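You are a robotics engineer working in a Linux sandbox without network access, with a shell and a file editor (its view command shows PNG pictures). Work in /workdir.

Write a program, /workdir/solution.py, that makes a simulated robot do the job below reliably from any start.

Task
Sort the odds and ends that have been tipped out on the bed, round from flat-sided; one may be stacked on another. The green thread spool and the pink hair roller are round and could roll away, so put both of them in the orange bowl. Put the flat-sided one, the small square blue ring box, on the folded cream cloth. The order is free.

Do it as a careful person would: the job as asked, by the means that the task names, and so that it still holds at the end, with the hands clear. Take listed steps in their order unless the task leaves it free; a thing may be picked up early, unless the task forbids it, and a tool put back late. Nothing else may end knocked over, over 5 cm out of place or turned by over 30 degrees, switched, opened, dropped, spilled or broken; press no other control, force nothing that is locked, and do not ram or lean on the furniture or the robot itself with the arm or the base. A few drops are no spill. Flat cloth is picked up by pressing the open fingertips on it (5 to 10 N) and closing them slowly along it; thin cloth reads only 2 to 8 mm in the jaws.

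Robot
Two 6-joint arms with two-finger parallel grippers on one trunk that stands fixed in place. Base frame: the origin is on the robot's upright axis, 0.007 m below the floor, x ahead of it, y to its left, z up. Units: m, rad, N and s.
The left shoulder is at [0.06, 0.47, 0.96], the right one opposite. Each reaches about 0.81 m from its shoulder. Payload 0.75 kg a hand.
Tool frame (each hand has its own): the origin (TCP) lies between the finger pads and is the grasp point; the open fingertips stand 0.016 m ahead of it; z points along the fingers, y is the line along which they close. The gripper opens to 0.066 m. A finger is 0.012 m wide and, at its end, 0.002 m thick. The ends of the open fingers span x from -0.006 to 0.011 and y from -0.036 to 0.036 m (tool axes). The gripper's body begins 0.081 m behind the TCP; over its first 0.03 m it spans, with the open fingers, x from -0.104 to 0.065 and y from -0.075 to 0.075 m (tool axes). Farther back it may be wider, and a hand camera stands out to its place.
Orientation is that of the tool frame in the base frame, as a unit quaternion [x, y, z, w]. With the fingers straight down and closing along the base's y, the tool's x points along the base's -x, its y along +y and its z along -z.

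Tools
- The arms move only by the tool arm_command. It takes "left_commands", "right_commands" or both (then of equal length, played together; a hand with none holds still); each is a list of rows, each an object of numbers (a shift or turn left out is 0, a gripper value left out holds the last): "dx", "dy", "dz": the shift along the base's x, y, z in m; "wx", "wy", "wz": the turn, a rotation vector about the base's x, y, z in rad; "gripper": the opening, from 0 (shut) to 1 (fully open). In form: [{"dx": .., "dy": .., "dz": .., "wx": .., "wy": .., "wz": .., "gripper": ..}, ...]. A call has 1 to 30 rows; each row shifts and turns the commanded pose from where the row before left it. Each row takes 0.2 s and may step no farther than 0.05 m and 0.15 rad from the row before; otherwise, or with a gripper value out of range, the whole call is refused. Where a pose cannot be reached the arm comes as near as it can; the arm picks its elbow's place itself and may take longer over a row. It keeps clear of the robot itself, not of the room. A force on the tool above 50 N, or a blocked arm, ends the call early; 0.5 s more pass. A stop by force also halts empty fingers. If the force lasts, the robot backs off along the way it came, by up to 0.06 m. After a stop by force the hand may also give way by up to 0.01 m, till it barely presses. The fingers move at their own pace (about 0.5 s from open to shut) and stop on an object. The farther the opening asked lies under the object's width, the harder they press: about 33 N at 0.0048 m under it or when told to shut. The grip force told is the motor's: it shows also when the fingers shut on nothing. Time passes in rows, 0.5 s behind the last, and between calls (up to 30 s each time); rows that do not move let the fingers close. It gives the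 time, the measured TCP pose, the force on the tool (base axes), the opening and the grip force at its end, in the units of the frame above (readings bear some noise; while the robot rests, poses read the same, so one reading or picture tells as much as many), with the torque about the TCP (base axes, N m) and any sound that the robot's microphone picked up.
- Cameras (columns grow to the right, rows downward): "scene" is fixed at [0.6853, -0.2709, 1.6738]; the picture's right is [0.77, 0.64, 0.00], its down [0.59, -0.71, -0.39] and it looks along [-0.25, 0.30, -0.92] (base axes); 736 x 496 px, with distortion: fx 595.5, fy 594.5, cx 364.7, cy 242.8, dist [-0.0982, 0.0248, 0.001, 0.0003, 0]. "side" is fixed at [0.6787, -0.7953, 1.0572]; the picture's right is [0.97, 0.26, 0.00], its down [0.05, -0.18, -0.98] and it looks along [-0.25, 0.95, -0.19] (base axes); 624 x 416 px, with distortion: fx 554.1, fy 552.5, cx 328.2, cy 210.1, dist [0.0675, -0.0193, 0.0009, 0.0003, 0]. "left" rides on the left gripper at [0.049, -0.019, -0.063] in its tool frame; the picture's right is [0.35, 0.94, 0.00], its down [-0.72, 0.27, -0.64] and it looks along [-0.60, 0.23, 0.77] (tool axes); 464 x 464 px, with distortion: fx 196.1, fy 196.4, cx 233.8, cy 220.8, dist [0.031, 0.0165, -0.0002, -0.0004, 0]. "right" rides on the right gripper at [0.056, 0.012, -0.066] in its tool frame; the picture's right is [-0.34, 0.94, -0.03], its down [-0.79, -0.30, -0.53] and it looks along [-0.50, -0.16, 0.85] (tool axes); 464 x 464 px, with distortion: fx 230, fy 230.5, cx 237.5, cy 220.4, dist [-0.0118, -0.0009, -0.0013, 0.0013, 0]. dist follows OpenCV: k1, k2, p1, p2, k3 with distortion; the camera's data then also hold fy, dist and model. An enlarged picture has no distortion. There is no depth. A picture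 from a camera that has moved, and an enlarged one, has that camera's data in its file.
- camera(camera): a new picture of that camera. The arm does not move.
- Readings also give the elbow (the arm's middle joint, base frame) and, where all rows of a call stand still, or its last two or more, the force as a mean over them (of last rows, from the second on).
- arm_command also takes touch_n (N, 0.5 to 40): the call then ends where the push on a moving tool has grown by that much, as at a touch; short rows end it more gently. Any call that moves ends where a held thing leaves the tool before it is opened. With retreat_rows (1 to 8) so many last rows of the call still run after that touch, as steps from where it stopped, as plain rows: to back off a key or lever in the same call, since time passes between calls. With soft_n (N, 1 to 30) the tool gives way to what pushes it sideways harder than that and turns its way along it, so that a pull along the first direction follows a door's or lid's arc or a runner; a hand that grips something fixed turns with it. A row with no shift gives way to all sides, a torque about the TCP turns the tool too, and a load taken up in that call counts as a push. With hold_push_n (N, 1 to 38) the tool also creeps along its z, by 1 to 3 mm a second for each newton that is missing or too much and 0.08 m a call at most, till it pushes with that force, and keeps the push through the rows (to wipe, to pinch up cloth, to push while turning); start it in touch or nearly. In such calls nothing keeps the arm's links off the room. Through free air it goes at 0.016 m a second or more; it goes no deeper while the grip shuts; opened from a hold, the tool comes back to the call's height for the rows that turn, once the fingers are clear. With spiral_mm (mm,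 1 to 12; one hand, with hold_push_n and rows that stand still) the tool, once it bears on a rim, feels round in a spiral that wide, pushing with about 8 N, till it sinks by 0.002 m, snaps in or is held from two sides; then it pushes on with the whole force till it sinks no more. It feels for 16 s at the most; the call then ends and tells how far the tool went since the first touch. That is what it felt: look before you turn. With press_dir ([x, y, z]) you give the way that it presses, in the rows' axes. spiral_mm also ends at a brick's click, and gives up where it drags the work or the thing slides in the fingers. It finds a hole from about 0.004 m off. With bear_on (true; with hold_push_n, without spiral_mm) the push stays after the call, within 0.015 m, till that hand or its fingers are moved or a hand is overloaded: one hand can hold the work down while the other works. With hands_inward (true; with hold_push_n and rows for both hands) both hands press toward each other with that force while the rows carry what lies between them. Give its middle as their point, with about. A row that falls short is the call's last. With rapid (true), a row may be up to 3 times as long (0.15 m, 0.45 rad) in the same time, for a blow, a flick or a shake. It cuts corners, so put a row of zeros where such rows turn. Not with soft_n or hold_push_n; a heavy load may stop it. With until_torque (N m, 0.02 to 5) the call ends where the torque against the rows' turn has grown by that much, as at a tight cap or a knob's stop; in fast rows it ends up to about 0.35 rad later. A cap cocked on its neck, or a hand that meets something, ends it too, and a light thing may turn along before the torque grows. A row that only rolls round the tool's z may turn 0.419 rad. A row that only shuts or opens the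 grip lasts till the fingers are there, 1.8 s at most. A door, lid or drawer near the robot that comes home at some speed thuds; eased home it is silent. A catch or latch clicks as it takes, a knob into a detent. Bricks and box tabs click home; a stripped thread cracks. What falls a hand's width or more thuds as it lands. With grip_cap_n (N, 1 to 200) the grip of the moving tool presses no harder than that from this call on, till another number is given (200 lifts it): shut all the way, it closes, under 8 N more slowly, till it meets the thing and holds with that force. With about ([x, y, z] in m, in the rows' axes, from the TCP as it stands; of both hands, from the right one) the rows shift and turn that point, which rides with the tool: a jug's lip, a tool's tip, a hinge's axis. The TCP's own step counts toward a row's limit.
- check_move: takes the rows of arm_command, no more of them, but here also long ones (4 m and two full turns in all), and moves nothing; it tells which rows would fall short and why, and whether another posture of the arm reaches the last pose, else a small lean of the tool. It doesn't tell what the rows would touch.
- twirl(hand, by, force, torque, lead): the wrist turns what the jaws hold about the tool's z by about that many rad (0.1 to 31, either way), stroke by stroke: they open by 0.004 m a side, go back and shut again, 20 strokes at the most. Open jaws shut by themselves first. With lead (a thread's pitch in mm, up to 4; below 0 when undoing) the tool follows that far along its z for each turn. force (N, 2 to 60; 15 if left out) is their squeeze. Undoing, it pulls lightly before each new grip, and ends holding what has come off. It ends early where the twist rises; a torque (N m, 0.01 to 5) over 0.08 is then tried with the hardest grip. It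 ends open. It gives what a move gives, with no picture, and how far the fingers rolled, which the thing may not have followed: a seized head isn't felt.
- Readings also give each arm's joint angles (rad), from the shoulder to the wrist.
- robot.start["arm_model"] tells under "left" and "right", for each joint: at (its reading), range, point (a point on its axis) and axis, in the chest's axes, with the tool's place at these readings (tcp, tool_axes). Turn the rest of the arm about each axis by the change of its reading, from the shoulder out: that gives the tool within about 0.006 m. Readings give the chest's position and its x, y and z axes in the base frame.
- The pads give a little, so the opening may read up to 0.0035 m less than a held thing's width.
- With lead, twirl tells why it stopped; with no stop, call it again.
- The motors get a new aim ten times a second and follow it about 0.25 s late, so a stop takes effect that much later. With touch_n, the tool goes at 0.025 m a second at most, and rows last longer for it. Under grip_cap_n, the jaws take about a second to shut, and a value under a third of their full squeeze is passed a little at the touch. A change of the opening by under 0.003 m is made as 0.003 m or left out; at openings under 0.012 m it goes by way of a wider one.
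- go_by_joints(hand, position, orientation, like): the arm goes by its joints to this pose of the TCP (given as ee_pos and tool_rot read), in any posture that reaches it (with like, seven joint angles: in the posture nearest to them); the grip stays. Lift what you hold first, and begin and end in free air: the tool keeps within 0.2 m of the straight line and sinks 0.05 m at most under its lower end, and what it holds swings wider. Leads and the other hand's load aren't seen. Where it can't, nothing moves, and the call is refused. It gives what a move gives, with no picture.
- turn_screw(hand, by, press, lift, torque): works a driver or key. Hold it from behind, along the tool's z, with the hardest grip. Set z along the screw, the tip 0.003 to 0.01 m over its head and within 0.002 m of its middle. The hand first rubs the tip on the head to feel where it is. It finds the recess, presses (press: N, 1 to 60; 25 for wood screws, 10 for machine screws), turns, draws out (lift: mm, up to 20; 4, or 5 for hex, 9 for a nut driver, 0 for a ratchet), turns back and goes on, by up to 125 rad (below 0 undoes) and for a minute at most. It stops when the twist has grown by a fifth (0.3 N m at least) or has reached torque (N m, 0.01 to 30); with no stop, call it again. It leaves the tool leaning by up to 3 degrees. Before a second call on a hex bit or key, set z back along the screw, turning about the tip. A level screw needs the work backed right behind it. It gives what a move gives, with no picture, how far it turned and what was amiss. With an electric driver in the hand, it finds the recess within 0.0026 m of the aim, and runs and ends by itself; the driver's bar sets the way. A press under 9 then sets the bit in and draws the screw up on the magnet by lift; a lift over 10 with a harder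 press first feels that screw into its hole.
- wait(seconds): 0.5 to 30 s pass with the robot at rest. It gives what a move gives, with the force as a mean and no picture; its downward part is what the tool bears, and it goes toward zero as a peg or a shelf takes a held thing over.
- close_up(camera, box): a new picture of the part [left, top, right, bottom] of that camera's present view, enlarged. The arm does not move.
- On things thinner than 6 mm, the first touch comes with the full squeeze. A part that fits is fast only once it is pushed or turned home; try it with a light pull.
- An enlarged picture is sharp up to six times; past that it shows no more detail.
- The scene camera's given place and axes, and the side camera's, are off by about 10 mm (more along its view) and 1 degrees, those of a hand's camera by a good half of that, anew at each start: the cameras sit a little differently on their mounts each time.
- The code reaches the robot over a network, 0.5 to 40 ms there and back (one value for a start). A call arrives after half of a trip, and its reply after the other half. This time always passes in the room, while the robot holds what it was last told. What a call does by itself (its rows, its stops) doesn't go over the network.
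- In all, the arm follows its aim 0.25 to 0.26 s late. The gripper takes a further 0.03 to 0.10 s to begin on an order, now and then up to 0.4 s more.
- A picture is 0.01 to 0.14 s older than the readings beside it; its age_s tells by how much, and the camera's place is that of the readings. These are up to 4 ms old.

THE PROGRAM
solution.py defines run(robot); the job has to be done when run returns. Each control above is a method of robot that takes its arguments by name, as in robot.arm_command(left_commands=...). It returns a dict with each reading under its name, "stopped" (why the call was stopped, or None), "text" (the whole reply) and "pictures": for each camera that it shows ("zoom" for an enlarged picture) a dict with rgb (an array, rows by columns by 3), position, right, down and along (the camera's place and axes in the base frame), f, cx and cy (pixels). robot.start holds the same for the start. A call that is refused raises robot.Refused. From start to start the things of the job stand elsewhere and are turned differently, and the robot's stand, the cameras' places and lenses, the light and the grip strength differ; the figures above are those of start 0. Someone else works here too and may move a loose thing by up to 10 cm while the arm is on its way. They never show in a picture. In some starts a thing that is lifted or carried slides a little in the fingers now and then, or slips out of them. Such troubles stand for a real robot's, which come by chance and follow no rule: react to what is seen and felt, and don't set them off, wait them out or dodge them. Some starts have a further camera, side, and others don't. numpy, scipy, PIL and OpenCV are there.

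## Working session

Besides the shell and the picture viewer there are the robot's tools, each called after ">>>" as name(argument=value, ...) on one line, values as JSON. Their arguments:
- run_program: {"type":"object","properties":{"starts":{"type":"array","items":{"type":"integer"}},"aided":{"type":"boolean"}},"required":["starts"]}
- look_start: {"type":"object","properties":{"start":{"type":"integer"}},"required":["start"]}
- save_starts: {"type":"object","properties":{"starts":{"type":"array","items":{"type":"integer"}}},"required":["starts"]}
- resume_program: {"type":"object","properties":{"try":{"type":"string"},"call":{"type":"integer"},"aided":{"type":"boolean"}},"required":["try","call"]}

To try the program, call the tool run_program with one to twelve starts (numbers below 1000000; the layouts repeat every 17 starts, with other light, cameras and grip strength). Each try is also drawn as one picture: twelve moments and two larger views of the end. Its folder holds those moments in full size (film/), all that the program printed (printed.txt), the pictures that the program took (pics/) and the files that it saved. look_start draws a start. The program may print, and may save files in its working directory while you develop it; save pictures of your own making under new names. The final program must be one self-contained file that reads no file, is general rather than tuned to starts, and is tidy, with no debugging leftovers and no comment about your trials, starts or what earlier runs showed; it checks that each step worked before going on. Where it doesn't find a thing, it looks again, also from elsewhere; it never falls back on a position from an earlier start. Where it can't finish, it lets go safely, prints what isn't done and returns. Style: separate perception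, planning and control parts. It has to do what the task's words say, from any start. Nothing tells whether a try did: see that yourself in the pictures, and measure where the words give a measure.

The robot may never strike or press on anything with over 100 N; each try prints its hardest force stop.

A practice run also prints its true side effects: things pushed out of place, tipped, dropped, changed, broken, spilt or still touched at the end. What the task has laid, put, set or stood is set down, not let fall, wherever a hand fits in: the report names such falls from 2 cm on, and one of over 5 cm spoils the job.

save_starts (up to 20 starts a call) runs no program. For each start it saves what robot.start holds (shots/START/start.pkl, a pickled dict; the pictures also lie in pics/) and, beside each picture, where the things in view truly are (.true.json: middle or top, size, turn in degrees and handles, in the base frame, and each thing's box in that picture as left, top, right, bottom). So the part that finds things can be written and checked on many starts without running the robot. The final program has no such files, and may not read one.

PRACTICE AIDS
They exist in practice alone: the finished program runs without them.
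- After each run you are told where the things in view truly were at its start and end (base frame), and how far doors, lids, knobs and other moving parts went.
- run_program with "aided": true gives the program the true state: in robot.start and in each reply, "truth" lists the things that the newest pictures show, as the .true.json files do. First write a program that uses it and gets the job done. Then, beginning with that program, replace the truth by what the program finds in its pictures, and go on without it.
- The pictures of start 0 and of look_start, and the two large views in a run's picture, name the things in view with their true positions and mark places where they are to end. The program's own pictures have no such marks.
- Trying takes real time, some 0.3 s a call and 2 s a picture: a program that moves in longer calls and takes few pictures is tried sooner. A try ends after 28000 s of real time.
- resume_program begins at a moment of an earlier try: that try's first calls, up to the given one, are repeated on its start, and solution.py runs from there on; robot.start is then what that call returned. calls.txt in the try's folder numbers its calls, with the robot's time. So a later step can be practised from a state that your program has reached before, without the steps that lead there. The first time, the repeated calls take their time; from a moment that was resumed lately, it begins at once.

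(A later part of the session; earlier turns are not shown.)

```bash
cd /workdir/dev; sed -n 1,520p p2_perception.py
```

```text
# ======================================================================================
# Perception
# ======================================================================================

PLAUSIBLE = 0.4    # the quality of a fit that confirms a thing where it is expected,
LIKELY = 0.5       # that shows it somewhere else,
SURE = 0.74        # and that ends the search for a better one
FAMILIAR = 0.12    # what it adds to the quality that a thing is where it was, or upright
LEAST_SHOWN = 0.3  # the share of an outline that has to be in view


def ramp(value, zero, one):
    return np.clip((value - zero) / (one - zero), 0, 1)


# How strongly a pixel has each colour, from its redness log(R/G), its yellowness log(G/B) and its
# log brightness, each relative to the bedding's.
COLOURS = {
    "orange": lambda r, y, b: ramp(r, 0.15, 0.45) * ramp(y, -0.03, 0.12),
    "blue": lambda r, y, b: ramp(r + y, -0.06, -0.35) * ramp(y, 0.05, -0.05),
    "green": lambda r, y, b: ramp(y - r, 0.15, 0.4) * ramp(r, 0.03, -0.12) * ramp(y, -0.03, 0.1),
    "cream": lambda r, y, b: (ramp(y - 0.5 * r, 0.02, 0.11) * ramp(abs(r - 0.05), 0.2, 0.1)
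                              * ramp(y, 0.5, 0.3) * ramp(b, -1.3, -0.9)),
    "tan": lambda r, y, b: ramp(y, 0.12, 0.33) * ramp(r, 0.02, 0.1) * ramp(r, 0.55, 0.42),
    "pink": lambda r, y, b: 2 * (ramp(r - 0.4 * y, 0.0, 0.18) * ramp(r, 0.4, 0.27) * ramp(y, 0.27, 0.15)
                                 + ramp(r - 2 * y, 0.35, 0.6)) * ramp(b, -1.3, -0.8),
    "dark": lambda r, y, b: -b,
}
# The same in the orange light inside the bowl; there the brightness is relative to the bowl's.
BOWL_COLOURS = {
    "green": lambda r, y, b: ramp(y - r, 0.15, 0.4) * ramp(r, 0.25, 0.0),
    "cream": lambda r, y, b: ramp(b - r, -0.4, 0.5) * ramp(r, 0.75, 0.5) * ramp(r, -0.15, -0.05),
    "pink": lambda r, y, b: (ramp(b - r, -0.5, 0.4) * ramp(y, 0.35, 0.2) * ramp(r, -0.1, 0.0)
                             + ramp(r - 2 * y, 0.6, 0.9)),
    "tan": lambda r, y, b: 0 * r,
}
FAINTNESS = {"pink": 0.4}  # how much an edge counts even though the colour does not change across it


def sample(image, px):
    return cv2.remap(image, px.astype(np.float32), None, cv2.INTER_LINEAR,
                     borderMode=cv2.BORDER_REPLICATE)


def stated_pose(data):
    axes = np.array([data["right"], data["down"], data["along"]]).T
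    return Pose(np.array(data["position"], float), Rotation.from_matrix(axes).as_matrix())


class Picture:
    """A picture with its lens and colour maps. Its camera sits at `mount` on a `carrier`."""

    def __init__(self, data, source, carrier, mount=Pose(np.zeros(3), np.eye(3))):
        self.source, self.carrier, self.mount = source, carrier, mount
        self.pose = carrier @ mount
        self.focal = np.array([data["f"], data.get("fy", data["f"])])
        self.middle = np.array([data["cx"], data["cy"]])
        self.dist = np.array(data.get("dist", np.zeros(5)), float)
        self.rgb = cv2.GaussianBlur(np.asarray(data["rgb"], np.float32), (0, 0), 0.7)
        self.size = np.array(self.rgb.shape[1::-1])
        log = np.log(self.rgb + 8)
        self.light = log.mean(2)
        self.chroma = log[..., :2] - log[..., 1:]
        self.chroma -= self._bedding_chroma()
        self.light -= np.percentile(self.light, 75)
        self.maps, self.bowl_mask, self.bowl_light = {}, None, 0.0

    def _bedding_chroma(self):
        lit = (self.light > np.percentile(self.light, 35)) & (self.rgb.max(2) < 250)
        count, red, yellow = np.histogram2d(*self.chroma[lit].T, 60, [(-0.3, 0.3)] * 2)
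        count = cv2.GaussianBlur(count, (0, 0), 2)
        peaks = (count == cv2.dilate(count, np.ones((9, 9)))) & (count >= 0.15 * count.max())
        best = np.array(np.unravel_index(count.argmax(), count.shape))
        # Where the cream cloth fills the view, the bedding is the less yellow peak beside it.
        paler = [peak for peak in np.argwhere(peaks) if length(best - peak - [6, 16]) < 8]
        i, j = paler[0] if paler else best
        return np.float32([red[i], yellow[j]]) + 0.005

    def colour(self, name):
        if name not in self.maps:
            self.maps[name] = COLOURS[name](self.chroma[..., 0], self.chroma[..., 1], self.light)
            if self.bowl_mask is not None and name in BOWL_COLOURS:
                mask = self.bowl_mask
                self.maps[name][mask] = BOWL_COLOURS[name](*self.chroma[mask].T, self.light[mask] - self.bowl_light)
        return self.maps[name]

    def parting(self, inside, outside):
        """A map that falls across an edge from the one colour to the other, or to the background."""
        if not outside or inside == "dark":
            return self.colour(inside)
        if (inside, outside) not in self.maps:
            self.maps[inside, outside] = self.colour(inside) - self.colour(outside)
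        return self.maps[inside, outside]

    def mark_bowl(self, points):
        """Note which pixels the bowl takes up, given points on it."""
        def hull(px):
            blank = np.zeros(self.light.shape, np.uint8)
            return cv2.fillConvexPoly(blank, cv2.convexHull(px.astype(np.int32)), 1) > 0

        orange = hull(self.project(points)) & (self.colour("orange") > 0.5)
        if orange.any():
            mask = hull(np.argwhere(orange)[:, ::-1])
            self.maps, self.bowl_mask, self.bowl_light = {}, mask, np.percentile(self.light[orange], 35)

    def pose_with(self, error):
        return (self.carrier + error) @ self.mount

    def project(self, points):
        v = (points - self.pose.p) @ self.pose.R
        x, y = np.moveaxis(np.clip(v[..., :2] / np.maximum(v[..., 2:], 1e-3), -20, 20), -1, 0)
        k1, k2, p1, p2, k3 = self.dist
        r2 = np.minimum(x * x + y * y, 3.0)
        gain = 1 + r2 * (k1 + r2 * (k2 + r2 * k3))
        bent = np.stack([x * gain + 2 * p1 * x * y + p2 * (r2 + 2 * x * x),
                         y * gain + 2 * p2 * x * y + p1 * (r2 + 2 * y * y)], -1)
        return bent * self.focal + self.middle

    def ray(self, pixel):
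        bent = (pixel - self.middle) / self.focal
        x, y = cv2.undistortPoints(bent.reshape(1, 1, 2), np.eye(3), self.dist)[0, 0]
        return unit(self.pose.R @ [x, y, 1.0])

    def frames(self, points, border=4):
        px = self.project(points)
        return ((px > border) & (px < self.size - 1 - border)).all(-1)

    def pixels_per_metre(self, point):
        return self.focal[0] / max((point - self.pose.p) @ self.pose.R[:, 2], 0.03)


class Outline:
    """The outline of one convex part in a picture."""

    def __init__(self, picture, colour, points):
        px = picture.project(points)
        order = cv2.convexHull(px.astype(np.float32), returnPoints=False)[:, 0]
        order = np.r_[order, order[0]]
        self.colour, self.px, self.points = colour, px[order], points[order]
        sides = np.diff(self.px, axis=0)
        self.normals = unit(sides[:, ::-1] * [1, -1])
        self.arc = np.r_[0, np.cumsum(np.clip(length(sides), 1e-6, 500))]

    def covers(self, px, margin=0.0):
        return (px @ self.normals.T - (self.px[:-1] * self.normals).sum(1)).max(1) < margin

    def spread(self, spacing):
        """Evenly spaced points (in space) on the outline and their outward ways in the picture."""
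        count = max(8, int(self.arc[-1] / spacing))
        at = (np.arange(count) + 0.5) * self.arc[-1] / count
        points = np.stack([np.interp(at, self.arc, c) for c in self.points.T], 1)
        return points, self.normals[np.searchsorted(self.arc, at) - 1]


def outlines(picture, thing, pose):
    """The outlines of a thing's parts, the nearest first. The first part carries the others."""
    eye = pose.inverse() @ picture.pose.p
    ranked = [(0.0, *thing.parts[0])]
    for colour, points in thing.parts[1:]:
        outward = points.mean(0)
        in_front = eye @ outward > (points @ outward).min()
        ranked.append((-length(outward) if in_front else length(outward), colour, points))
    ranked.sort(key=lambda part: part[0])
    return [Outline(picture, colour, pose @ points) for _, colour, points in ranked]


def find_edges(picture, px, normals, inner, outer, reach):
    """Offset and strength of the best edge, from colour inner to outer, along each normal."""
    step, pad = max(0.7, reach / 8), 5
    offsets = np.arange(-8 - pad, 9 + pad) * step
    lines = px[:, None] + offsets[:, None] * normals[:, None]
    aside = (normals[:, ::-1] * [1, -1])[:, None] * max(1, step)

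    def profile(image, rows=slice(None)):
        return sum(sample(image, lines[rows] + k * aside[rows]) for k in (-1, 0, 1)) / 3

    def fall(values, k):
        return values[:, pad - k:pad - k + 17] - values[:, pad + k:pad + k + 17]

    rgb = profile(picture.rgb)
    contrast = length(fall(rgb, 1)) / (rgb.mean((1, 2))[:, None] + 30)
    agreement = np.full(contrast.shape, 0.5)
    for inside, outside in set(zip(inner, outer)):
        if inside != outside:
            rows = (inner == inside) & (outer == outside)
            signal = profile(picture.parting(inside, outside), rows)
            drop = np.mean([fall(signal, k) for k in range(2, pad + 1)], 0)
            agreement[rows] = np.clip(FAINTNESS.get(inside, 0.2) + 1.8 * drop, 0, 1)
    offsets, rows = offsets[pad:-pad], np.arange(len(px))[:, None]
    peak = np.maximum(contrast - np.percentile(contrast, 35, axis=1, keepdims=True), 0)
    strength = agreement * peak / (peak + 0.08)
    best = (strength * np.exp(-0.5 * (offsets / reach) ** 2))[:, 1:-1].argmax(1) + 1
    for _ in range(2):
        best = np.clip(best + contrast[rows, best[:, None] + [-1, 0, 1]].argmax(1) - 1, 1, 15)
    before, at, after = contrast[rows, best[:, None] + [-1, 0, 1]].T
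    fine = np.clip(0.5 * (after - before) / np.maximum(2 * at - before - after, 1e-6), -0.5, 0.5)
    return offsets[best] + fine * step, strength[rows[:, 0], best]


def edge_support(strength, miss, tolerance):
    return np.minimum(strength / 0.4, 1) * np.exp(-0.5 * (miss / tolerance) ** 2)


def enclosure(image, reach):
    """For each pixel, how fully there are edges on all sides of it within so many pixels."""
    slope = np.hypot(length(cv2.Sobel(image, -1, 1, 0)), length(cv2.Sobel(image, -1, 0, 1))) / 8
    edges, sides = ramp(slope - cv2.medianBlur(slope, 5) / 2, 0.02, 0.07), []
    for way in ring(reach, count=12)[:, :2]:
        ray = cv2.line(np.zeros((2 * reach + 1,) * 2, np.uint8), (reach, reach),
                       np.round(reach + way).astype(int).tolist(), 1)
        sides.append(cv2.dilate(edges, ray))
    return cv2.GaussianBlur(np.sort(sides, 0)[:5].mean(0), (0, 0), 2)


def fit_mount(picture, opening):
    """Where a hand camera truly sits in the tool frame, from the fingers' outlines in its picture.

    Returns the quality of the fit and the mount.
    """
    points, ways = [], []
    for side in (1, -1):
        bends = (FINGER_OUTLINE + Y * opening / 2) * [1, side, 1]
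        for a, b, count in zip(bends, bends[1:], (16, 4, 16)):
            points.append(np.linspace(a, b, count + 2)[1:-1])
            ways.append(np.tile(side * (a - b) / 100, (count, 1)))
    points, ways = np.vstack(points), np.vstack(ways)

    def seen(change, shifts=0.0):
        tool = picture.pose @ (picture.mount + change).inverse()
        px, on = (picture.project(tool @ (points + way - shifts)) for way in (0.0, ways))
        return px, unit((on - px)[..., ::-1] * [1, -1])

    span = np.arange(-0.024, 0.0241, 0.0015)
    shifts = corners(span[4:-4], span[4:-4], span) @ picture.mount.R.T
    px, normals = seen(np.zeros(6), shifts[:, None])
    light = np.maximum(picture.light, -1.05)
    score = np.clip(sample(light, px + 4 * normals) - sample(light, px - 4 * normals), -0.2, 0.35).mean(1)
    colours = np.full(len(points), "dark"), np.full(len(points), "")
    prior, fits = 1e4 * np.eye(6), []
    for _ in range(10):
        change = np.r_[shifts[score.argmax()], 0, 0, 0]
        score[length(shifts - change[:3]) < 0.004] = -1
        for reach in (8, 6, 4, 3, 2):
            px, normals = seen(change)
            offset, strength = find_edges(picture, px, normals, *colours, reach)
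            J = np.stack([((seen(change + 1e-5 * e)[0] - px) * normals).sum(1) / 1e-5 for e in np.eye(6)], 1)
            weighted = J.T * strength ** 2 / (1 + (2 * offset / reach) ** 2) ** 2
            change = change + np.linalg.solve(weighted @ J + prior, weighted @ offset - prior @ change)
        fits.append((edge_support(strength, offset, 0.7).mean(), picture.mount + change))
    return max(fits, key=lambda fit: fit[0])


@dataclass
class Sighting:
    """A model's fit to a picture, at the model's own size."""
    pose: Pose = None
    information: np.ndarray = None
    quality: float = 0.0
    proof: float = 0.0  # the quality where the thing is not expected: less for a plain or half hidden outline


def best_of(sightings):
    return max(sightings, key=lambda sighting: sighting.proof, default=Sighting())


class Finder:
    """Looks for one thing in one picture."""

    def __init__(self, picture, thing, hiders, allowed):
        self.picture, self.thing, self.hiders, self.allowed = picture, thing, hiders, allowed

    def visible(self, points):
        seen = self.picture.frames(points)
        for solid in self.hiders:
            seen &= ~solid.hides(points, self.picture.pose.p)
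        return seen

    def contour(self, pose, count=200):
        """Points on the model's edges, their outward ways, and the colours within and without."""
        parts = outlines(self.picture, self.thing, pose)
        spacing = max(2.0, sum(part.arc[-1] for part in parts) / count)
        pieces = []
        for k, part in enumerate(parts):
            points, normals = part.spread(spacing)
            px = self.picture.project(points)
            free = np.ones(len(px), bool)
            for nearer in parts[:k]:
                free &= ~nearer.covers(px, 0.5)
            outer = np.full(len(px), "", object)
            for farther in parts[:k:-1]:
                outer[farther.covers(px + 1.5 * normals)] = farther.colour
            inner = np.full(len(px), part.colour, object)
            pieces.append([column[free] for column in (points, normals, inner, outer)])
        return [np.concatenate(column) for column in zip(*pieces)]

    def shown(self, pose):
        return self.visible(self.contour(pose)[0]).mean()

    def fit(self, guess, nearness=0):
        """Draw the model from a guess onto the picture's edges."""
        picture, thing, pose = self.picture, self.thing, guess
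        tilt = 0.25 if thing.is_small else 0.1
        prior = np.diag(np.array([0.04, 0.04, 0.02, tilt, tilt, 0.3]) ** -2.0)
        reaches = (5, 4, 3, 2, 1.5, 1, 1) if thing.is_small else (14, 10, 8, 6, 4, 3, 3)
        for millimetres in reaches[nearness:]:
            contour = self.contour(pose)
            seen = self.visible(contour[0])
            if seen.sum() < 10 or seen.mean() < 0.8 * LEAST_SHOWN:
                return Sighting()
            points, normals, inner, outer = (column[seen] for column in contour)
            px = picture.project(points)
            reach = max(2.0, millimetres / 1000 * picture.pixels_per_metre(pose.p))
            offset, strength = find_edges(picture, px, normals, inner, outer, reach)
            moved = picture.project(points[:, None] + 1e-5 * np.eye(3)) - px[:, None]
            slope = (moved * normals[:, None]).sum(2) / 1e-5
            J = np.c_[slope, np.cross(points - pose.p, slope)]
            miss, pull, trust = offset, prior @ (pose - guess), 2 * strength / reach
            for spread in (1.0, 0.6, 0.4):
                weighted = J.T * (trust / (1 + (miss / (spread * reach)) ** 2)) ** 2
                change = np.linalg.solve(weighted @ J + prior, weighted @ offset - pull)
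                miss = offset - J @ change
            pose = pose + change
        if not self.allowed(pose):
            return Sighting()
        support = np.average(edge_support(strength, miss, 0.55 * reach), weights=np.where(inner == outer, 0.3, 1))
        quality = support * self.tint(px - 1.5 * reach * normals, inner) * min(1.0, 0.7 + 0.5 * seen.mean())
        end_on = thing.is_round and abs(pose.R[:, 2] @ unit(pose.p - picture.pose.p)) > 0.85
        plain = end_on and len(thing.parts) > 1 and "dark" not in inner
        proof = quality * min(1.0, 0.4 + 0.7 * seen.mean()) * (0.75 if plain else 1.0)
        return Sighting(pose, weighted @ J / (2 * thing.vagueness) ** 2, quality, proof)

    def tint(self, px, colours):
        """How well pixels have any of the thing's colours, and those on its main part that part's."""
        shades = {name: ramp(sample(self.picture.colour(name), px[None])[0], 0.1, 0.5)
                  for name in set(colours) - {"dark"}}
        if not shades:
            return 0.0
        share = np.minimum(sum(shades.values()), 1)[colours != "dark"].mean()
        main = self.thing.parts[0][0]
        if np.mean(colours == main) > 0.15:
            share = min(share, 2 * shades[main][colours == main].mean())
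        return min(1.0, 0.3 + share)

    def sweep(self, guess, reach):
        """Shift a guess over the bed to where its edges part the colours best: score and pose."""
        picture = self.picture
        points, normals, inner, outer = self.contour(guess, count=80)
        step = 0.002 if self.thing.is_small else 0.005
        span = np.arange(-(reach // step), reach // step + 1) * step
        shifts = corners(span, span, [0.0])
        across = normals * max(1.0, step * picture.pixels_per_metre(guess.p))
        score = np.zeros(len(shifts))
        for inside, outside in set(zip(inner, outer)):
            if inside != outside:
                rows = (inner == inside) & (outer == outside)
                px, parting = picture.project(points[rows] + shifts[:, None]), picture.parting(inside, outside)
                framed = ((px > 0) & (px < picture.size)).all(-1)
                for way in (0.8 * across[rows], 2 * across[rows]):
                    drop = sample(parting, px - way) - sample(parting, px + way)
                    score += (np.clip(drop, -0.2, 0.5) * framed).sum(1)
        return score.max() / np.sum(inner != outer), guess.shifted(shifts[score.argmax()])

    def polish(self, best, twins=True):
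        """Try the look-alike poses of a fit and poses close by."""
        def merit(sighting):
            upright = sighting.pose is not None and sighting.pose.R[2, 2] > 0.7
            return sighting.quality + FAMILIAR * upright + 0.025 * (sighting is best)

        if best.quality > 0.15 and twins:
            if self.thing.is_round and self.thing.is_small:
                axis, sight = best.pose.R[:, 2], unit(best.pose.p - self.picture.pose.p)
                mirrored = swing(axis, axis - 2 * (axis @ sight) * sight) @ best.pose.R
                best = max(best, self.fit(Pose(best.pose.p, mirrored), nearness=3), key=merit)
            best = max([best] + [self.fit(Pose(best.pose.p, best.pose.R @ R), nearness=1) for R in self.thing.twins],
                       key=merit)
        for k, jolt in enumerate(np.random.default_rng(0).normal(size=(8, 6)) * np.repeat([0.0025, 0.12], 3)):
            if self.thing.is_small and 0.15 < best.quality < SURE:
                best = max(best, self.fit(best.pose + jolt, nearness=k % 3), key=merit)
        return best

    def near(self, expected, reach, twins=False):
        """The thing at or near the pose where it is expected."""
        eye = self.picture.pose.p
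        guess = Pose(eye + (expected.p - eye) / self.thing.scale, expected.R)
        direct, swept = self.fit(guess), self.fit(self.sweep(guess, reach)[1])
        best = swept if swept.quality > direct.quality + 0.025 else direct
        return self.polish(best, twins or best.quality + FAMILIAR < SURE)

    def at_spot(self, spot, levels):
        """The thing in any stance on the line of sight to a spot, resting on one of the levels."""
        eye, guesses = self.picture.pose.p, []
        for level in levels:
            for R in self.thing.stances:
                height = level + np.abs(self.thing.skin @ R[2]).max()
                middle = eye + (spot - eye) * (height - eye[2]) / (spot[2] - eye[2])
                guesses.append(self.sweep(Pose(middle, R), 0.02 + 0.2 * self.thing.size[0]))
        guesses.sort(key=lambda guess: -guess[0])
        return self.polish(best_of(self.fit(pose, nearness) for _, pose in guesses[:5] for nearness in (0, 3)))

    def spots(self, level, count):
        """The places over the bed where the thing's colours stand out most, with edges all round."""
        picture, width = self.picture, self.thing.size[0]
        cell = max(0.003, width / 16)
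        xs, ys = np.meshgrid(np.arange(0.15, 0.95, cell), np.arange(-0.8, 0.8, cell))
        grid = np.dstack([xs, ys, np.full(xs.shape, level + self.thing.size[1] / 2)])
        px = picture.project(grid)
        names = {colour for colour, _ in self.thing.parts[:2]} - {"dark", "tan"} or {"tan"}
        tint = np.minimum(sum(picture.colour(name) for name in names), 1.2) * ramp(picture.light, -2.2, -1.6)
        from_above = unit(grid - picture.pose.p)[..., 2] < -0.4
        plan = sample(tint, px) * (picture.frames(grid, 0) & from_above)
        plan = cv2.morphologyEx(plan, cv2.MORPH_OPEN, np.ones((3, 3)))
        sigma = 0.3 * width / cell
        response = cv2.GaussianBlur(plan, (0, 0), sigma) - 0.8 * cv2.GaussianBlur(plan, (0, 0), 2.5 * sigma)
        if self.thing.is_small:
            response *= enclosure(sample(np.log(picture.rgb + 30), px), int(0.6 * max(self.thing.size) / cell))
        spots = []
        while len(spots) < count and response.max() > 0.01:
            spot = grid[np.unravel_index(response.argmax(), response.shape)]
            response[length(grid - spot) < 0.015 + 0.5 * width] = 0
            if self.visible(spot + ring(width / 2, count=8)).any():
                spots.append(spot)
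        return spots


class World:
    """What is known of the things, and of the errors of the scene camera and of the arms."""

    ARM_SPREAD = np.repeat([0.008, 0.06], 3)
    SCENE_SPREAD = np.repeat([0.012, 0.015], 3)
    SIZE_SPREAD = 0.03

    def __init__(self):
        self.bowl, self.cloth, self.box = make_bowl(), make_cloth(), make_box()
        self.spool, self.roller, self.cork = make_spool(), make_roller(), make_cork()
        self.things = [self.bowl, self.spool, self.box, self.cloth, self.roller, self.cork]
        self.errors = {source: np.zeros(6) for source in ("scene", *HANDS)}
        self.last_carrier = {}
        spreads = {"scene": self.SCENE_SPREAD, **dict.fromkeys(HANDS, self.ARM_SPREAD),
                   **dict.fromkeys(self.things, np.r_[np.ones(6), self.SIZE_SPREAD])}
        ends = np.cumsum([len(spread) for spread in spreads.values()])
        self.index = {key: np.arange(end - len(spreads[key]), end) for key, end in zip(spreads, ends)}
        self.covariance = np.diag(np.concatenate(list(spreads.values())) ** 2)

    def others(self, *left_out):
        return [thing for thing in self.things if thing.found and thing not in left_out]

    def level(self, near=None):
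        """The height of the bed, from the things that rest on it; None before any is seen."""
        feet = np.array([thing.pose.p - UP * thing.size[1] / 2
                         for thing in (self.bowl, self.cloth, self.box, self.cork) if thing.pose is not None])
        if len(feet) == 0:
            return None
        weights = None if near is None else (0.02 + length(feet[:, :2] - near[:2])) ** -2.0
        return np.average(feet[:, 2], weights=weights)

    def top(self):
        """The height up to which things may stand on the bed."""
        if self.level() is None:
            return -np.inf
        return max([self.level() + 0.09] + [thing.surface()[:, 2].max() for thing in self.others()])

    def may_rest(self, thing, eye, pose):
        """Whether a thing that is seen in this pose can be resting on the bed or on another thing."""
        if not thing.is_small and pose.R[2, 2] < 0.95:
            return False
        if self.level() is None:
            return True
        stacks = [other.size[1] for other in (self.box, self.spool, self.roller) if other is not thing
                  and (other.pose is None or length((other.pose.p - pose.p)[:2]) < other.size[0])]
        doubt = max((self.spread(other)[2] for other in self.others()), default=0.03)
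        slack = 0.018 + 0.05 * length(pose.p - eye) + doubt
        return -slack < (pose @ thing.skin)[:, 2].min() - self.level(pose.p) < slack + max(stacks, default=0)

    def spread(self, key):
        return np.sqrt(np.diag(self.covariance)[self.index[key]])

    def begin(self, picture):
        """Allow for what may have changed since the last picture: an arm's error goes with its posture."""
        for thing in self.things:
            rows = self.index[thing][:6]
            self.covariance[rows, rows] += np.repeat([0.0004, 0.007], 3) ** 2
        if picture.source in HANDS:
            way = picture.carrier - self.last_carrier.get(picture.source, picture.carrier)
            self.last_carrier[picture.source] = picture.carrier
            travel = 0.1 + length(way[:3]) / 0.3 + length(way[3:]) / 1.0
            renewed = np.minimum(np.repeat([0.55, 0.35], 3) * travel, np.repeat([0.7, 0.45], 3))
            rows = self.index[picture.source]
            self._fade(rows, np.sqrt(1 - renewed ** 2), renewed * self.ARM_SPREAD)
            self.errors[picture.source] *= np.sqrt(1 - renewed ** 2)

    def _fade(self, rows, kept, added):
        self.covariance[rows] *= kept[:, None]
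        self.covariance[:, rows] *= kept
        self.covariance[rows, rows] += added ** 2

    def relocate(self, thing, pose):
        tilt = 0.15 if thing.is_small else 0.08
        thing.pose = pose
        self._fade(self.index[thing][:6], np.zeros(6), np.array([0.04, 0.04, 0.03, tilt, tilt, 0.2]))

    def absorb(self, thing, picture, sighting):
        """Merge a sighting, and tell if it counts. A good one that does not agree means a moved thing."""
        if sighting.quality < PLAUSIBLE:
            return False
        if thing.pose is None or not self._update(thing, picture, sighting, gate=20):
            if sighting.proof < LIKELY:
                return False
            self.relocate(thing, sighting.pose)
            self._update(thing, picture, sighting, gate=np.inf)
        thing.found = True
        return True

    def _update(self, thing, picture, sighting, gate):
        sight = sighting.pose.p - picture.pose.p
        noise = np.linalg.inv(sighting.information + 0.1 * np.eye(6))
        noise += np.diag(np.repeat([0.0003 + 0.0006 * length(sight), 0.025], 3) * thing.vagueness) ** 2
        noise[:3, :3] += np.outer(sight, sight) * (0.01 * thing.vagueness) ** 2

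        def miss(change):
            camera = picture.pose_with(self.errors[picture.source] + change[:6])
```

```bash
cd /workdir/dev; sed -n 520,700p p2_perception.py; cat p3_planning.py
```

```text
            camera = picture.pose_with(self.errors[picture.source] + change[:6])
            relative = camera.inverse() @ (thing.pose + change[6:])
            expected = picture.pose @ Pose(relative.p / (thing.scale + change[12]), relative.R)
            seen = sighting.pose
            if thing.is_round:
                seen = Pose(seen.p, swing(expected.R[:, 2], seen.R[:, 2]) @ expected.R)
            return seen - expected

        rows = np.r_[self.index[picture.source], self.index[thing]]
        change = np.zeros(len(self.covariance))
        for _ in range(3):
            left = miss(change[rows])
            H = np.stack([(left - miss(change[rows] + 1e-6 * e)) / 1e-6 for e in np.eye(13)], 1)
            surprise = left + H @ change[rows]
            cross = self.covariance[:, rows] @ H.T
            weight = np.linalg.inv(H @ cross[rows] + noise)
            change = cross @ weight @ surprise
        if surprise @ weight @ surprise > gate:
            return False
        self.covariance -= cross @ weight @ cross.T
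        self.covariance = (self.covariance + self.covariance.T) / 2
        for source in self.errors:
            self.errors[source] += change[self.index[source]]
        for other in self.things:
            if other.pose is not None:
                other.pose = other.pose + change[self.index[other]]
                other.scale += change[self.index[other][6]]
        return True

    def is_home(self, thing, home):
        """Whether the thing is in the bowl, or wholly on the cloth."""
        if not (thing.found and home.found):
            return False
        x, y, z = np.abs(home.pose.inverse() @ thing.pose.p) / home.scale
        if home is self.bowl:
            return np.hypot(x, y) < 0.06 and z < 0.06
        return x < 0.045 and y < 0.05 and z < 0.06


class Eyes:
    """Takes the pictures and keeps the world up to date with them."""

    def __init__(self, robot, world, arms):
        self.robot, self.world, self.arms = robot, world, arms
        self.stated_mounts, self.mounts = {}, {}
        self.mount_fits = {hand: [] for hand in HANDS}

    def _finder(self, picture, thing, allowed=None):
        world = self.world
        picture.pose = picture.pose_with(world.errors[picture.source])
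        hiders = [solid.at(other.pose) for other in world.others(thing) for solid in other.solids]
        for arm in self.arms.values():
            if picture.source == arm.hand:
                tool = picture.carrier + world.errors[arm.hand]
                hiders += [solid.at(tool) for solid in finger_solids(arm.opening)]
                if arm.load not in (None, thing):
                    hiders += [solid.at(tool @ arm.grip) for solid in arm.load.solids]
            elif picture.source == "scene":
                hiders += arm.solids()
        return Finder(picture, thing, hiders, allowed or partial(world.may_rest, thing, picture.pose.p))

    def _scene_picture(self, data):
        return Picture(data, "scene", stated_pose(data))

    def _close_up(self, whole, spot, taken):
        """An enlarged picture round a spot, one of those taken if the spot is well within it."""
        for picture in taken:
            if picture.frames(spot, 0.05 * picture.pixels_per_metre(spot)):
                return picture
        half = 0.08 * whole.pixels_per_metre(spot)
        middle = np.clip(whole.project(spot), half, whole.size - half)
        box = np.r_[middle - half, middle + half].astype(int).tolist()
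        data = self.robot.close_up(camera="scene", box=box)["pictures"]["zoom"]
        taken.append(self._mark_bowl(self._scene_picture(data)))
        return taken[-1]

    def _seek(self, thing, whole, enlarge, keenly):
        """Look for a thing where it was and, if keenly, wherever else its colours show.

        Tells if it was seen; None if its place is out of sight.
        """
        world, tries = self.world, []
        if thing.pose is not None and self._finder(whole, thing).shown(thing.pose) > LEAST_SHOWN:
            picture = enlarge(thing.pose.p)
            doubt = length(world.spread(whole.source)[3:]) * length(thing.pose.p - whole.pose.p)
            reach = 0.12 if keenly and not thing.is_small else min(0.02 + 1.5 * doubt, 0.08)
            sighting = self._finder(picture, thing).near(thing.pose, reach, twins=keenly)
            tries.append((sighting.quality + FAMILIAR * (sighting.quality > PLAUSIBLE), picture, sighting))
        elif thing.found:
            return None
        from_afar = whole.source == "scene"
        if keenly and (thing.is_small or from_afar or not thing.found):
            levels = self._levels(thing, from_afar)
            for spot in self._finder(whole, thing).spots(levels[0], 8 if thing.grip else 3):
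                if not any(merit > SURE for merit, *_ in tries):
                    picture = enlarge(spot)
                    sighting = self._finder(picture, thing).at_spot(spot, levels)
                    tries.append((sighting.proof, picture, sighting))
        return bool(tries) and world.absorb(thing, *max(tries, key=lambda t: t[0])[1:])

    def _levels(self, thing, from_afar):
        """The heights on which a thing may rest."""
        bed = self.world.level(thing.pose and thing.pose.p)
        if bed is None:
            return self.arms["right"].model.shoulder[2] - np.array([0.25, 0.4, 0.1])
        return [bed, bed + self.world.box.size[1]] if thing.is_round and thing.grip and not from_afar else [bed]

    def _mark_bowl(self, picture):
        if self.world.bowl.found:
            picture.pose = picture.pose_with(self.world.errors[picture.source])
            picture.mark_bowl(self.world.bowl.surface())
        return picture

    def survey(self):
        """Find every thing that is not in a hand anew with the scene camera."""
        whole = self._scene_picture(self.robot.camera(camera="scene")["pictures"]["scene"])
        self.world.begin(whole)
        taken = []
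        for thing in self.world.things:
            def enlarge(spot):
                return self._close_up(whole, spot, taken) if thing.is_small else whole

            held = any(arm.load is thing for arm in self.arms.values())
            if not held and self._seek(thing, whole, enlarge, keenly=True) is False:
                thing.found = False
            if thing is self.world.bowl:
                self._mark_bowl(whole)

    def calibrate(self, arm):
        """Fit the hand camera's mount to one more picture. Tells if two good fits agree."""
        data = self.robot.camera(camera=arm.hand)["pictures"][arm.hand]
        stated = self.stated_mounts.setdefault(arm.hand, arm.read.inverse() @ stated_pose(data))
        fits = self.mount_fits[arm.hand]
        fits.append(fit_mount(Picture(data, arm.hand, arm.read, stated), arm.opening))
        fits.sort(key=lambda fit: -fit[0])
        quality, self.mounts[arm.hand] = fits[0]
        return quality > 0.8 and any(length(mount.p - fits[0][1].p) < 0.0015 for _, mount in fits[1:])

    def glance(self, arm, wanted):
        """Look with a hand's camera, above all for one thing. Tells if that was seen."""
        data = self.robot.camera(camera=arm.hand)["pictures"][arm.hand]
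        carrier = stated_pose(data) @ self.stated_mounts[arm.hand].inverse()
        picture = Picture(data, arm.hand, carrier, self.mounts[arm.hand])
        self.world.begin(picture)
        seen = {}
        for thing in self.world.things:
            if thing is not arm.load and (thing.found or thing is wanted):
                seen[thing] = self._seek(thing, picture, lambda spot: picture, keenly=thing is wanted)
            if thing is self.world.bowl:
                self._mark_bowl(picture)
        if arm.load:
            self._see_grip(arm, picture)
        return seen.get(wanted)

    def _see_grip(self, arm, picture):
        """Measure how the carried thing sits in the fingers."""
        tool = picture.carrier + self.world.errors[arm.hand]
        finder = self._finder(picture, arm.load, lambda pose: length(pose.p - tool.p) < 0.05)
        sighting = finder.near(tool @ arm.grip, 0.012)
        if sighting.quality > LIKELY:
            eye = picture.pose.p
            arm.grip = tool.inverse() @ Pose(eye + (sighting.pose.p - eye) * arm.load.scale, sighting.pose.R)


# ======================================================================================
# Planning
# ======================================================================================

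PITCHES = np.radians(np.arange(-45, 46, 5))  # leans of the hand about its closing line
HOVER = 0.05                                 # the last stop above a grasp
TIP_CLEARANCE = 0.009                        # of the fingertips, over what a thing rests on
RISES = (0.0, 0.008, 0.016, 0.03, 0.06)      # the heights at which the way down to a pose is checked,
FALL_COSTS = (0.0, 5.0, 8.0, 18.0, np.inf)   # and what it costs to let go there, if the hand fits no lower


class ArmModel:
    """Kinematics of one arm: waist, upper arm from the vertical, elbow bend, and the three of the wrist."""

    def __init__(self, start, hand):
        model = start["arm_model"][hand]
        chest = Pose(np.array(start["chest position"]), np.array(start["chest axes"]).T)
        self.shoulder, elbow, wrist = chest @ np.array(model["point"])[[1, 3, 5]]
        self.upper, self.fore = length(elbow - self.shoulder), length(wrist - elbow)
        self.hand = length(chest @ np.array(model["tcp"]) - wrist)
        lean = np.arccos((elbow - self.shoulder)[2] / self.upper)
        self.most_lean = lean + model["range"][1][1] - model["at"][1]

    def angles(self, p, R):
        """The joint angles for one tool pose or for many."""
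        x, y, z = (p - self.hand * R[..., 2] - self.shoulder).T
        cosine = (x * x + y * y + z * z - self.upper ** 2 - self.fore ** 2) / (2 * self.upper * self.fore)
        bend = np.arccos(np.clip(cosine, -1, 1))
        lean = np.arctan2(np.hypot(x, y), z) - np.arctan2(self.fore * np.sin(bend),
                                                          self.upper + self.fore * np.cos(bend))
        waist = np.arctan2(y, x)
        forearm = Rotation.from_euler("ZY", np.stack([waist, lean + bend], -1)).as_matrix()
        M = np.swapaxes(forearm, -1, -2) @ R
        return np.stack([waist, lean, bend, np.arctan2(M[..., 1, 2], M[..., 0, 2]),
                         np.arccos(np.clip(M[..., 2, 2], -1, 1)), np.arctan2(M[..., 2, 1], -M[..., 2, 0])], -1)

    def links(self, angles):
        """The frames of the upper arm, the forearm and the tool."""
        waist, lean, bend = angles[:3]
        upper = Pose(self.shoulder, turn(UP * waist) @ turn(Y * lean))
        fore = upper @ Pose(UP * self.upper, turn(Y * bend))
        wrist = fore @ Pose(UP * self.fore, Rotation.from_euler("ZYZ", angles[3:]).as_matrix())
        return upper, fore, wrist.shifted(wrist.R[:, 2] * self.hand)

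    def path(self, start, goal, shares):
        """Poses on the way: the TCP goes straight, and the tool turns as evenly moving joints turn it."""
        first, last = (self.angles(pose.p, pose.R) for pose in (start, goal))
        return [Pose(start.p + share * (goal.p - start.p), self.links(first + share * (last - first))[2].R)
                for share in shares]

    def strain(self, p, R):
        """How awkward tool poses are for the arm; infinite where it cannot take them."""
        _, _, bend, twist, pitch, roll = self.angles(p, R).T
        wrist = p - self.hand * R[..., 2] - self.shoulder
        out, up = length(wrist[..., :2]), wrist[..., 2]
        lean = np.minimum(np.arctan2(out, up), self.most_lean)
        spare = self.fore - np.hypot(out - self.upper * np.sin(lean), up - self.upper * np.cos(lean))
        possible = (spare > 0.004) & (bend < 1.95) & (abs(twist) < 1.4) & (abs(roll) < 2.1)
        possible &= (pitch > 0.25) & (pitch < 2.1)
        cost = 2 * ramp(spare, 0.025, 0.004) ** 2 + 2 * ramp(pitch, 0.55, 0.25) ** 2
        return np.where(possible, cost + 0.25 * roll ** 2 + 0.5 * twist ** 2, np.inf)

    def drawn_in(self, pose, margin):
        """The pose, brought as much nearer as it takes to stay so far short of full stretch."""
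        wrist = pose.p - self.hand * pose.R[:, 2] - self.shoulder
        return pose.shifted(unit(wrist) * min(0.0, self.upper + self.fore - margin - length(wrist)))

    def facing(self, point, pitch=0.0):
        """The hand pointing down over a point, leaning away from the shoulder by pitch."""
        x, y, _ = point - self.shoulder
        return turn(UP * np.arctan2(y, x)) @ turn(Y * (np.pi - pitch))


@dataclass
class Option:
    cost: float = np.inf
    pose: Pose = None
    rise: float = 0.0  # how far over the pose the hand has to stop


@dataclass
class Site:
    """Where a thing may be set down: points on a surface, with what each of them costs."""
    points: np.ndarray
    costs: np.ndarray
    normal: np.ndarray
    depth: float = 0.02  # how far under the seen surface the hand may feel for it


def tool_frames(closings, up):
    """Tool orientations (closing line by pitch) that point against `up` at zero pitch."""
    y = np.repeat(closings[:, None], len(PITCHES), 1)
    down = unit(y * (y @ up)[..., None] - up)
    z = down * np.cos(PITCHES)[:, None] - np.cross(y, down) * np.sin(PITCHES)[:, None]
    return np.stack([np.cross(y, z), y, z], -1)


def way_up(pose):
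    """The steepest way out that keeps a thing midway between the fingers."""
    return unit(UP - pose.R[:, 1] * pose.R[2, 1])


def gaps(solids, poses, obstacles):
    """How near bodies (tool frame) come to the obstacle points in each of the poses."""
    points = np.array([pose.inverse() @ obstacles for pose in poses])
    near = (np.abs(points - [-0.025, 0, -0.04]) < [0.12, 0.1, 0.125]).all(-1)
    distances = np.full(near.shape, np.inf)
    distances[near] = np.min([solid.distance(points[near]) for solid in solids], 0)
    return distances.min(1, initial=np.inf)


def crowding(solids, pose, obstacles):
    """What it costs to bring bodies (tool frame) past the obstacle points, down to each rise over a pose."""
    room = gaps(solids, [pose.shifted(rise * way_up(pose)) for rise in RISES], obstacles)
    room = np.minimum.accumulate(room[::-1])[::-1]
    return np.where(room > -0.006, 6 * (np.maximum(0.015 - room, 0) / 0.012) ** 2, np.inf)


def drop(points, ups):
    """How far points (tool frame) reach below the TCP, for each upward direction (tool frame)."""
    return -(ups @ points.reshape(-1, 3).T).min(-1)


def scraping(ups, heights):
    """What it costs to bring the hand's body near the bed, with the TCP at these heights over it."""
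    room = heights - drop(PALM_CORNERS, ups)
    return np.where(room > 0.015, 6 * ramp(room, 0.035, 0.015) ** 2, np.inf)


def departure(p, R, kept):
    """What it costs to give up the pose that the hand is already heading for."""
    if kept is None:
        return 0.0
    return 2 * np.sqrt(np.maximum(3 - (R * kept.R).sum((-1, -2)), 0)) + 30 * length(p - kept.p)


def cheapest(p, R, costs, solids, obstacles, rise_costs=(0.0,), limit=200):
    """The pose with the least cost plus crowding; that is worked out only while it can matter."""
    best = Option()
    for k in np.argsort(costs)[:limit]:
        if costs[k] >= best.cost:
            break
        pose = Pose(p[k], R[k])
        for rise, cost, crowd in zip(RISES, rise_costs, crowding(solids, pose, obstacles)):
            best = min(best, Option(costs[k] + cost + crowd, pose, rise), key=lambda option: option.cost)
    return best


class Planner:
    """Chooses the poses of one arm."""

    def __init__(self, world, hand, model):
        self.world, self.hand, self.model = world, hand, model
        self.failed = []  # poses that have not worked

    def strain(self, p, R):
        error = self.world.errors[self.hand]
        distrust = sum(3 * ramp(departure(p, R, pose), 1.2, 0.0) for pose in self.failed)
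        return self.model.strain(p - error[:3], turn(-error[3:]) @ R) + distrust

    def obstacles(self, thing):
        others = self.world.others(thing, self.world.cloth)
        return np.vstack([np.empty((0, 3))] + [other.surface() for other in others])

    def viewpoint(self, point, distance):
        """An easy pose from which the hand points at a place, or comes as near to it as it can."""
        inward = unit((self.model.shoulder - point) * [1, 1, 0])
        pitch, short = (a.ravel() for a in np.meshgrid(np.radians(range(0, 36, 5)), np.arange(0, 0.6, 0.02)))
        R = np.array([self.model.facing(point, angle) for angle in pitch])
        p = point - distance * R[..., 2] + (0.02 + short[:, None]) * inward
        k = np.argmin(self.strain(p, R) + 3 * pitch ** 2 + 30 * short)
        return Pose(p[k], R[k])

    def grasps(self, thing, kept=None):
        """The best grasp of a thing for each pitch of the hand."""
        closings, costs, point = self._closings(thing)
        frames = tool_frames(closings, UP)
        opening, floor = clear_opening(thing), thing.surface()[:, 2].min()
        solids, obstacles = hand_solids(opening), self.obstacles(thing)
        options = []
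        for k, pitch in enumerate(PITCHES):
            R = frames[:, k]
            p = point - R @ PAD
            raised = np.maximum(floor + TIP_CLEARANCE + drop(fingertips(opening), R[:, 2]) - p[:, 2], 0)
            p[:, 2] += raised
            cost = costs + 3 * pitch ** 2 + (raised / 0.005) ** 2 + scraping(R[:, 2], p[:, 2] - floor)
            cost += self.strain(p, R) + departure(p, R, kept)
            options.append(cheapest(p, R, cost, solids, obstacles))
        return sorted((o for o in options if o.cost < np.inf), key=lambda option: option.cost)

    @staticmethod
    def _closings(thing):
        """The lines along which the fingers may close on a thing, their costs, and the point to take."""
        R, point = thing.pose.R, thing.pose.p
        if thing.is_round:
            lines = ring(1, count=36) @ R.T
            costs = 6 * lines[:, 2] ** 2
            if abs(R[2, 2]) > 0.7:
                point = point + R[:, 2] * np.sign(R[2, 2]) * (thing.scale * thing.size[1] / 2 - 0.018)
        else:
            lines, costs = [], []
            for face, cost in ((0, 0.0), (1, 30.0), (2, 0.0)):  # the clasp sticks out along y
                for skew in corners([0], [-0.14, -0.07, 0, 0.07, 0.14], [-0.14, -0.07, 0, 0.07, 0.14]):
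                    line = R @ unit(np.roll(X + skew, face))
                    lines += [line, -line]
                    costs += [cost + 90 * skew @ skew] * 2
            lines, costs = np.array(lines), np.array(costs)
        level = np.abs(lines[:, 2]) < 0.5
        return lines[level], costs[level], point

    def placement(self, thing, grip, site, kept=None, limit=1500):
        """The best pose in which to set down a thing that sits in the hand as `grip` says."""
        flat = swing(UP, site.normal)
        closings = unit(np.vstack([ring(1, z, 24) for z in (0, 0.1, -0.1)])) @ flat.T
        R = tool_frames(closings, site.normal).reshape(-1, 3, 3)
        normal = site.normal @ R
        upright = normal @ grip.R
        depth = -(normal @ (grip.R @ thing.skin.T)).min(1) * thing.scale
        if thing.is_round:
            lean = np.arccos(np.minimum(np.abs(upright[:, 2]), 1))
            toppling = 1.0 + 100 * (depth - thing.size[0] / 2)
            costs = np.minimum((lean / 0.2) ** 2, toppling)
        else:
            lean = np.arccos(np.minimum(np.abs(upright).max(1), 1))
            costs = (lean / 0.08) ** 2 + 60 * (1 - np.round(upright[:, 2]))
        costs += 3 * np.arccos(-R[:, 2, 2].clip(-1, 1)) ** 2 + 20 * normal[:, 1] ** 2
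        height = depth - normal @ grip.p
        costs += scraping(normal, height)
        costs += (np.maximum(drop(fingertips(clear_opening(thing)), normal) + 0.003 - height, 0) / 0.003) ** 2
        offsets = depth[:, None] * site.normal - R @ grip.p
        p = (offsets[:, None] + site.points).reshape(-1, 3)
        R = np.repeat(R, len(site.points), 0)
        costs = (costs[:, None] + site.costs).ravel() + self.strain(p, R) + departure(p, R, kept)
        return cheapest(p, R, costs, laden_solids(thing, grip), self.obstacles(thing), FALL_COSTS, limit)

    def carrying_height(self, thing, grip, start, goal):
        """A low height for the TCP at which hand and load pass the things on their way."""
        solids, obstacles = laden_solids(thing, grip), self.obstacles(thing)
        way = self.model.path(start, goal, np.linspace(0, 1, 16))
        height = 0.035 + max(self.world.level(pose.p) + drop(grip @ thing.skin, pose.R[2]) for pose in way)
        height = max(height, goal.p[2] + 0.03)
        while gaps(solids, [pose.at_height(height) for pose in way], obstacles).min() < 0.022:
            height += 0.005
        return height

    def transfer(self, thing, site, kept=None):
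        """The grasp with which a thing is best taken and set down on a site."""
        best = Option()
        for grasp in self.grasps(thing, kept):
            if grasp.cost >= best.cost:
                break
            place = self.placement(thing, seated(thing, grasp.pose), site, limit=200)
            best = min(best, Option(grasp.cost + place.cost, grasp.pose), key=lambda option: option.cost)
        return best


def clear_opening(thing):
    """The opening at which the fingers pass a thing on both sides."""
    return min(FULL_OPENING, thing.size[0] + 0.02)


def laden_solids(thing, grip):
    return hand_solids(clear_opening(thing)) + [solid.at(grip) for solid in thing.solids]


def seated(thing, tool):
    """A thing's pose in the tool frame once the closing fingers have centred and squared it."""
    grip = tool.inverse() @ thing.pose
    if thing.is_round:
        square = swing(grip.R[:, 2], unit(grip.R[:, 2] * [1, 0, 1]))
    else:
        face = grip.R[:, np.abs(grip.R[1]).argmax()]
        square = swing(face * np.sign(face[1]), Y)
    return Pose((PAD + square @ (grip.p - PAD)) * [1, 0, 1], square @ grip.R)


def room_costs(world, thing, points, *ignored):
    """What it costs to stand a thing on each point, for its nearness to the other things."""
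    costs = np.zeros(len(points))
    for other in world.others(thing, *ignored):
        room = length(points[:, None, :2] - other.surface()[:, :2]).min(1) - thing.size[0] / 2
        costs += 10 * ramp(room, 0.025, 0.0) ** 2
    return costs


def home_site(world, thing, home):
    """The floor of the bowl, or the middle of the cloth, which is too soft to be felt."""
    if home is world.bowl:
        spots = np.vstack([ring(0, count=1), ring(0.015, count=8), ring(0.028, count=12)])
        points = home.pose @ (home.scale * (spots - UP * (home.size[1] / 2 - 0.004)))
        more_to_come = any(other is not thing and not world.is_home(other, home)
                           for other in (world.spool, world.roller))
        costs = 50 * (0.028 - length(spots)) if more_to_come else 10 * length(spots)
    else:
        spots = np.vstack([ring(0, count=1), ring(0.014, count=8), ring(0.028, count=12)])
        points = home.pose @ (spots + UP * home.size[1] / 2)
        costs = (length(spots) / 0.02) ** 2
    depth = 0.014 if home is world.bowl else 0.004
    return Site(points, costs + room_costs(world, thing, points, home), home.pose.R[:, 2], depth)


def former_site(world, thing):
    """The bed at and round the place from which a thing was taken."""
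    spots = np.vstack([ring(0, count=1), ring(0.03, count=6), ring(0.07, count=12)])
    return bed_site(world, thing, thing.pose.p + spots, 20 * length(spots))


def relay_site(world, thing, receiver):
    """Free places on the bed, between bowl and cloth, from where the other arm can take a thing on."""
    ends = world.bowl.foot(), world.cloth.foot()
    aside = unit(np.cross(UP, ends[1] - ends[0]))
    points = np.vstack([np.linspace(*ends, 25) + k * aside for k in (-0.06, -0.03, 0, 0.03)])
    stretch = length(points[:, :2] - receiver.shoulder[:2])
    return bed_site(world, thing, points, (np.maximum(stretch - 0.55, 0) / 0.05) ** 2)


def bed_site(world, thing, points, costs):
    """The best of some places on the bare bed."""
    points = np.array([[*point[:2], world.level(point)] for point in points])
    costs = costs + room_costs(world, thing, points)
    best = np.argsort(costs)[:16]
    return Site(points[best], costs[best], UP)
```

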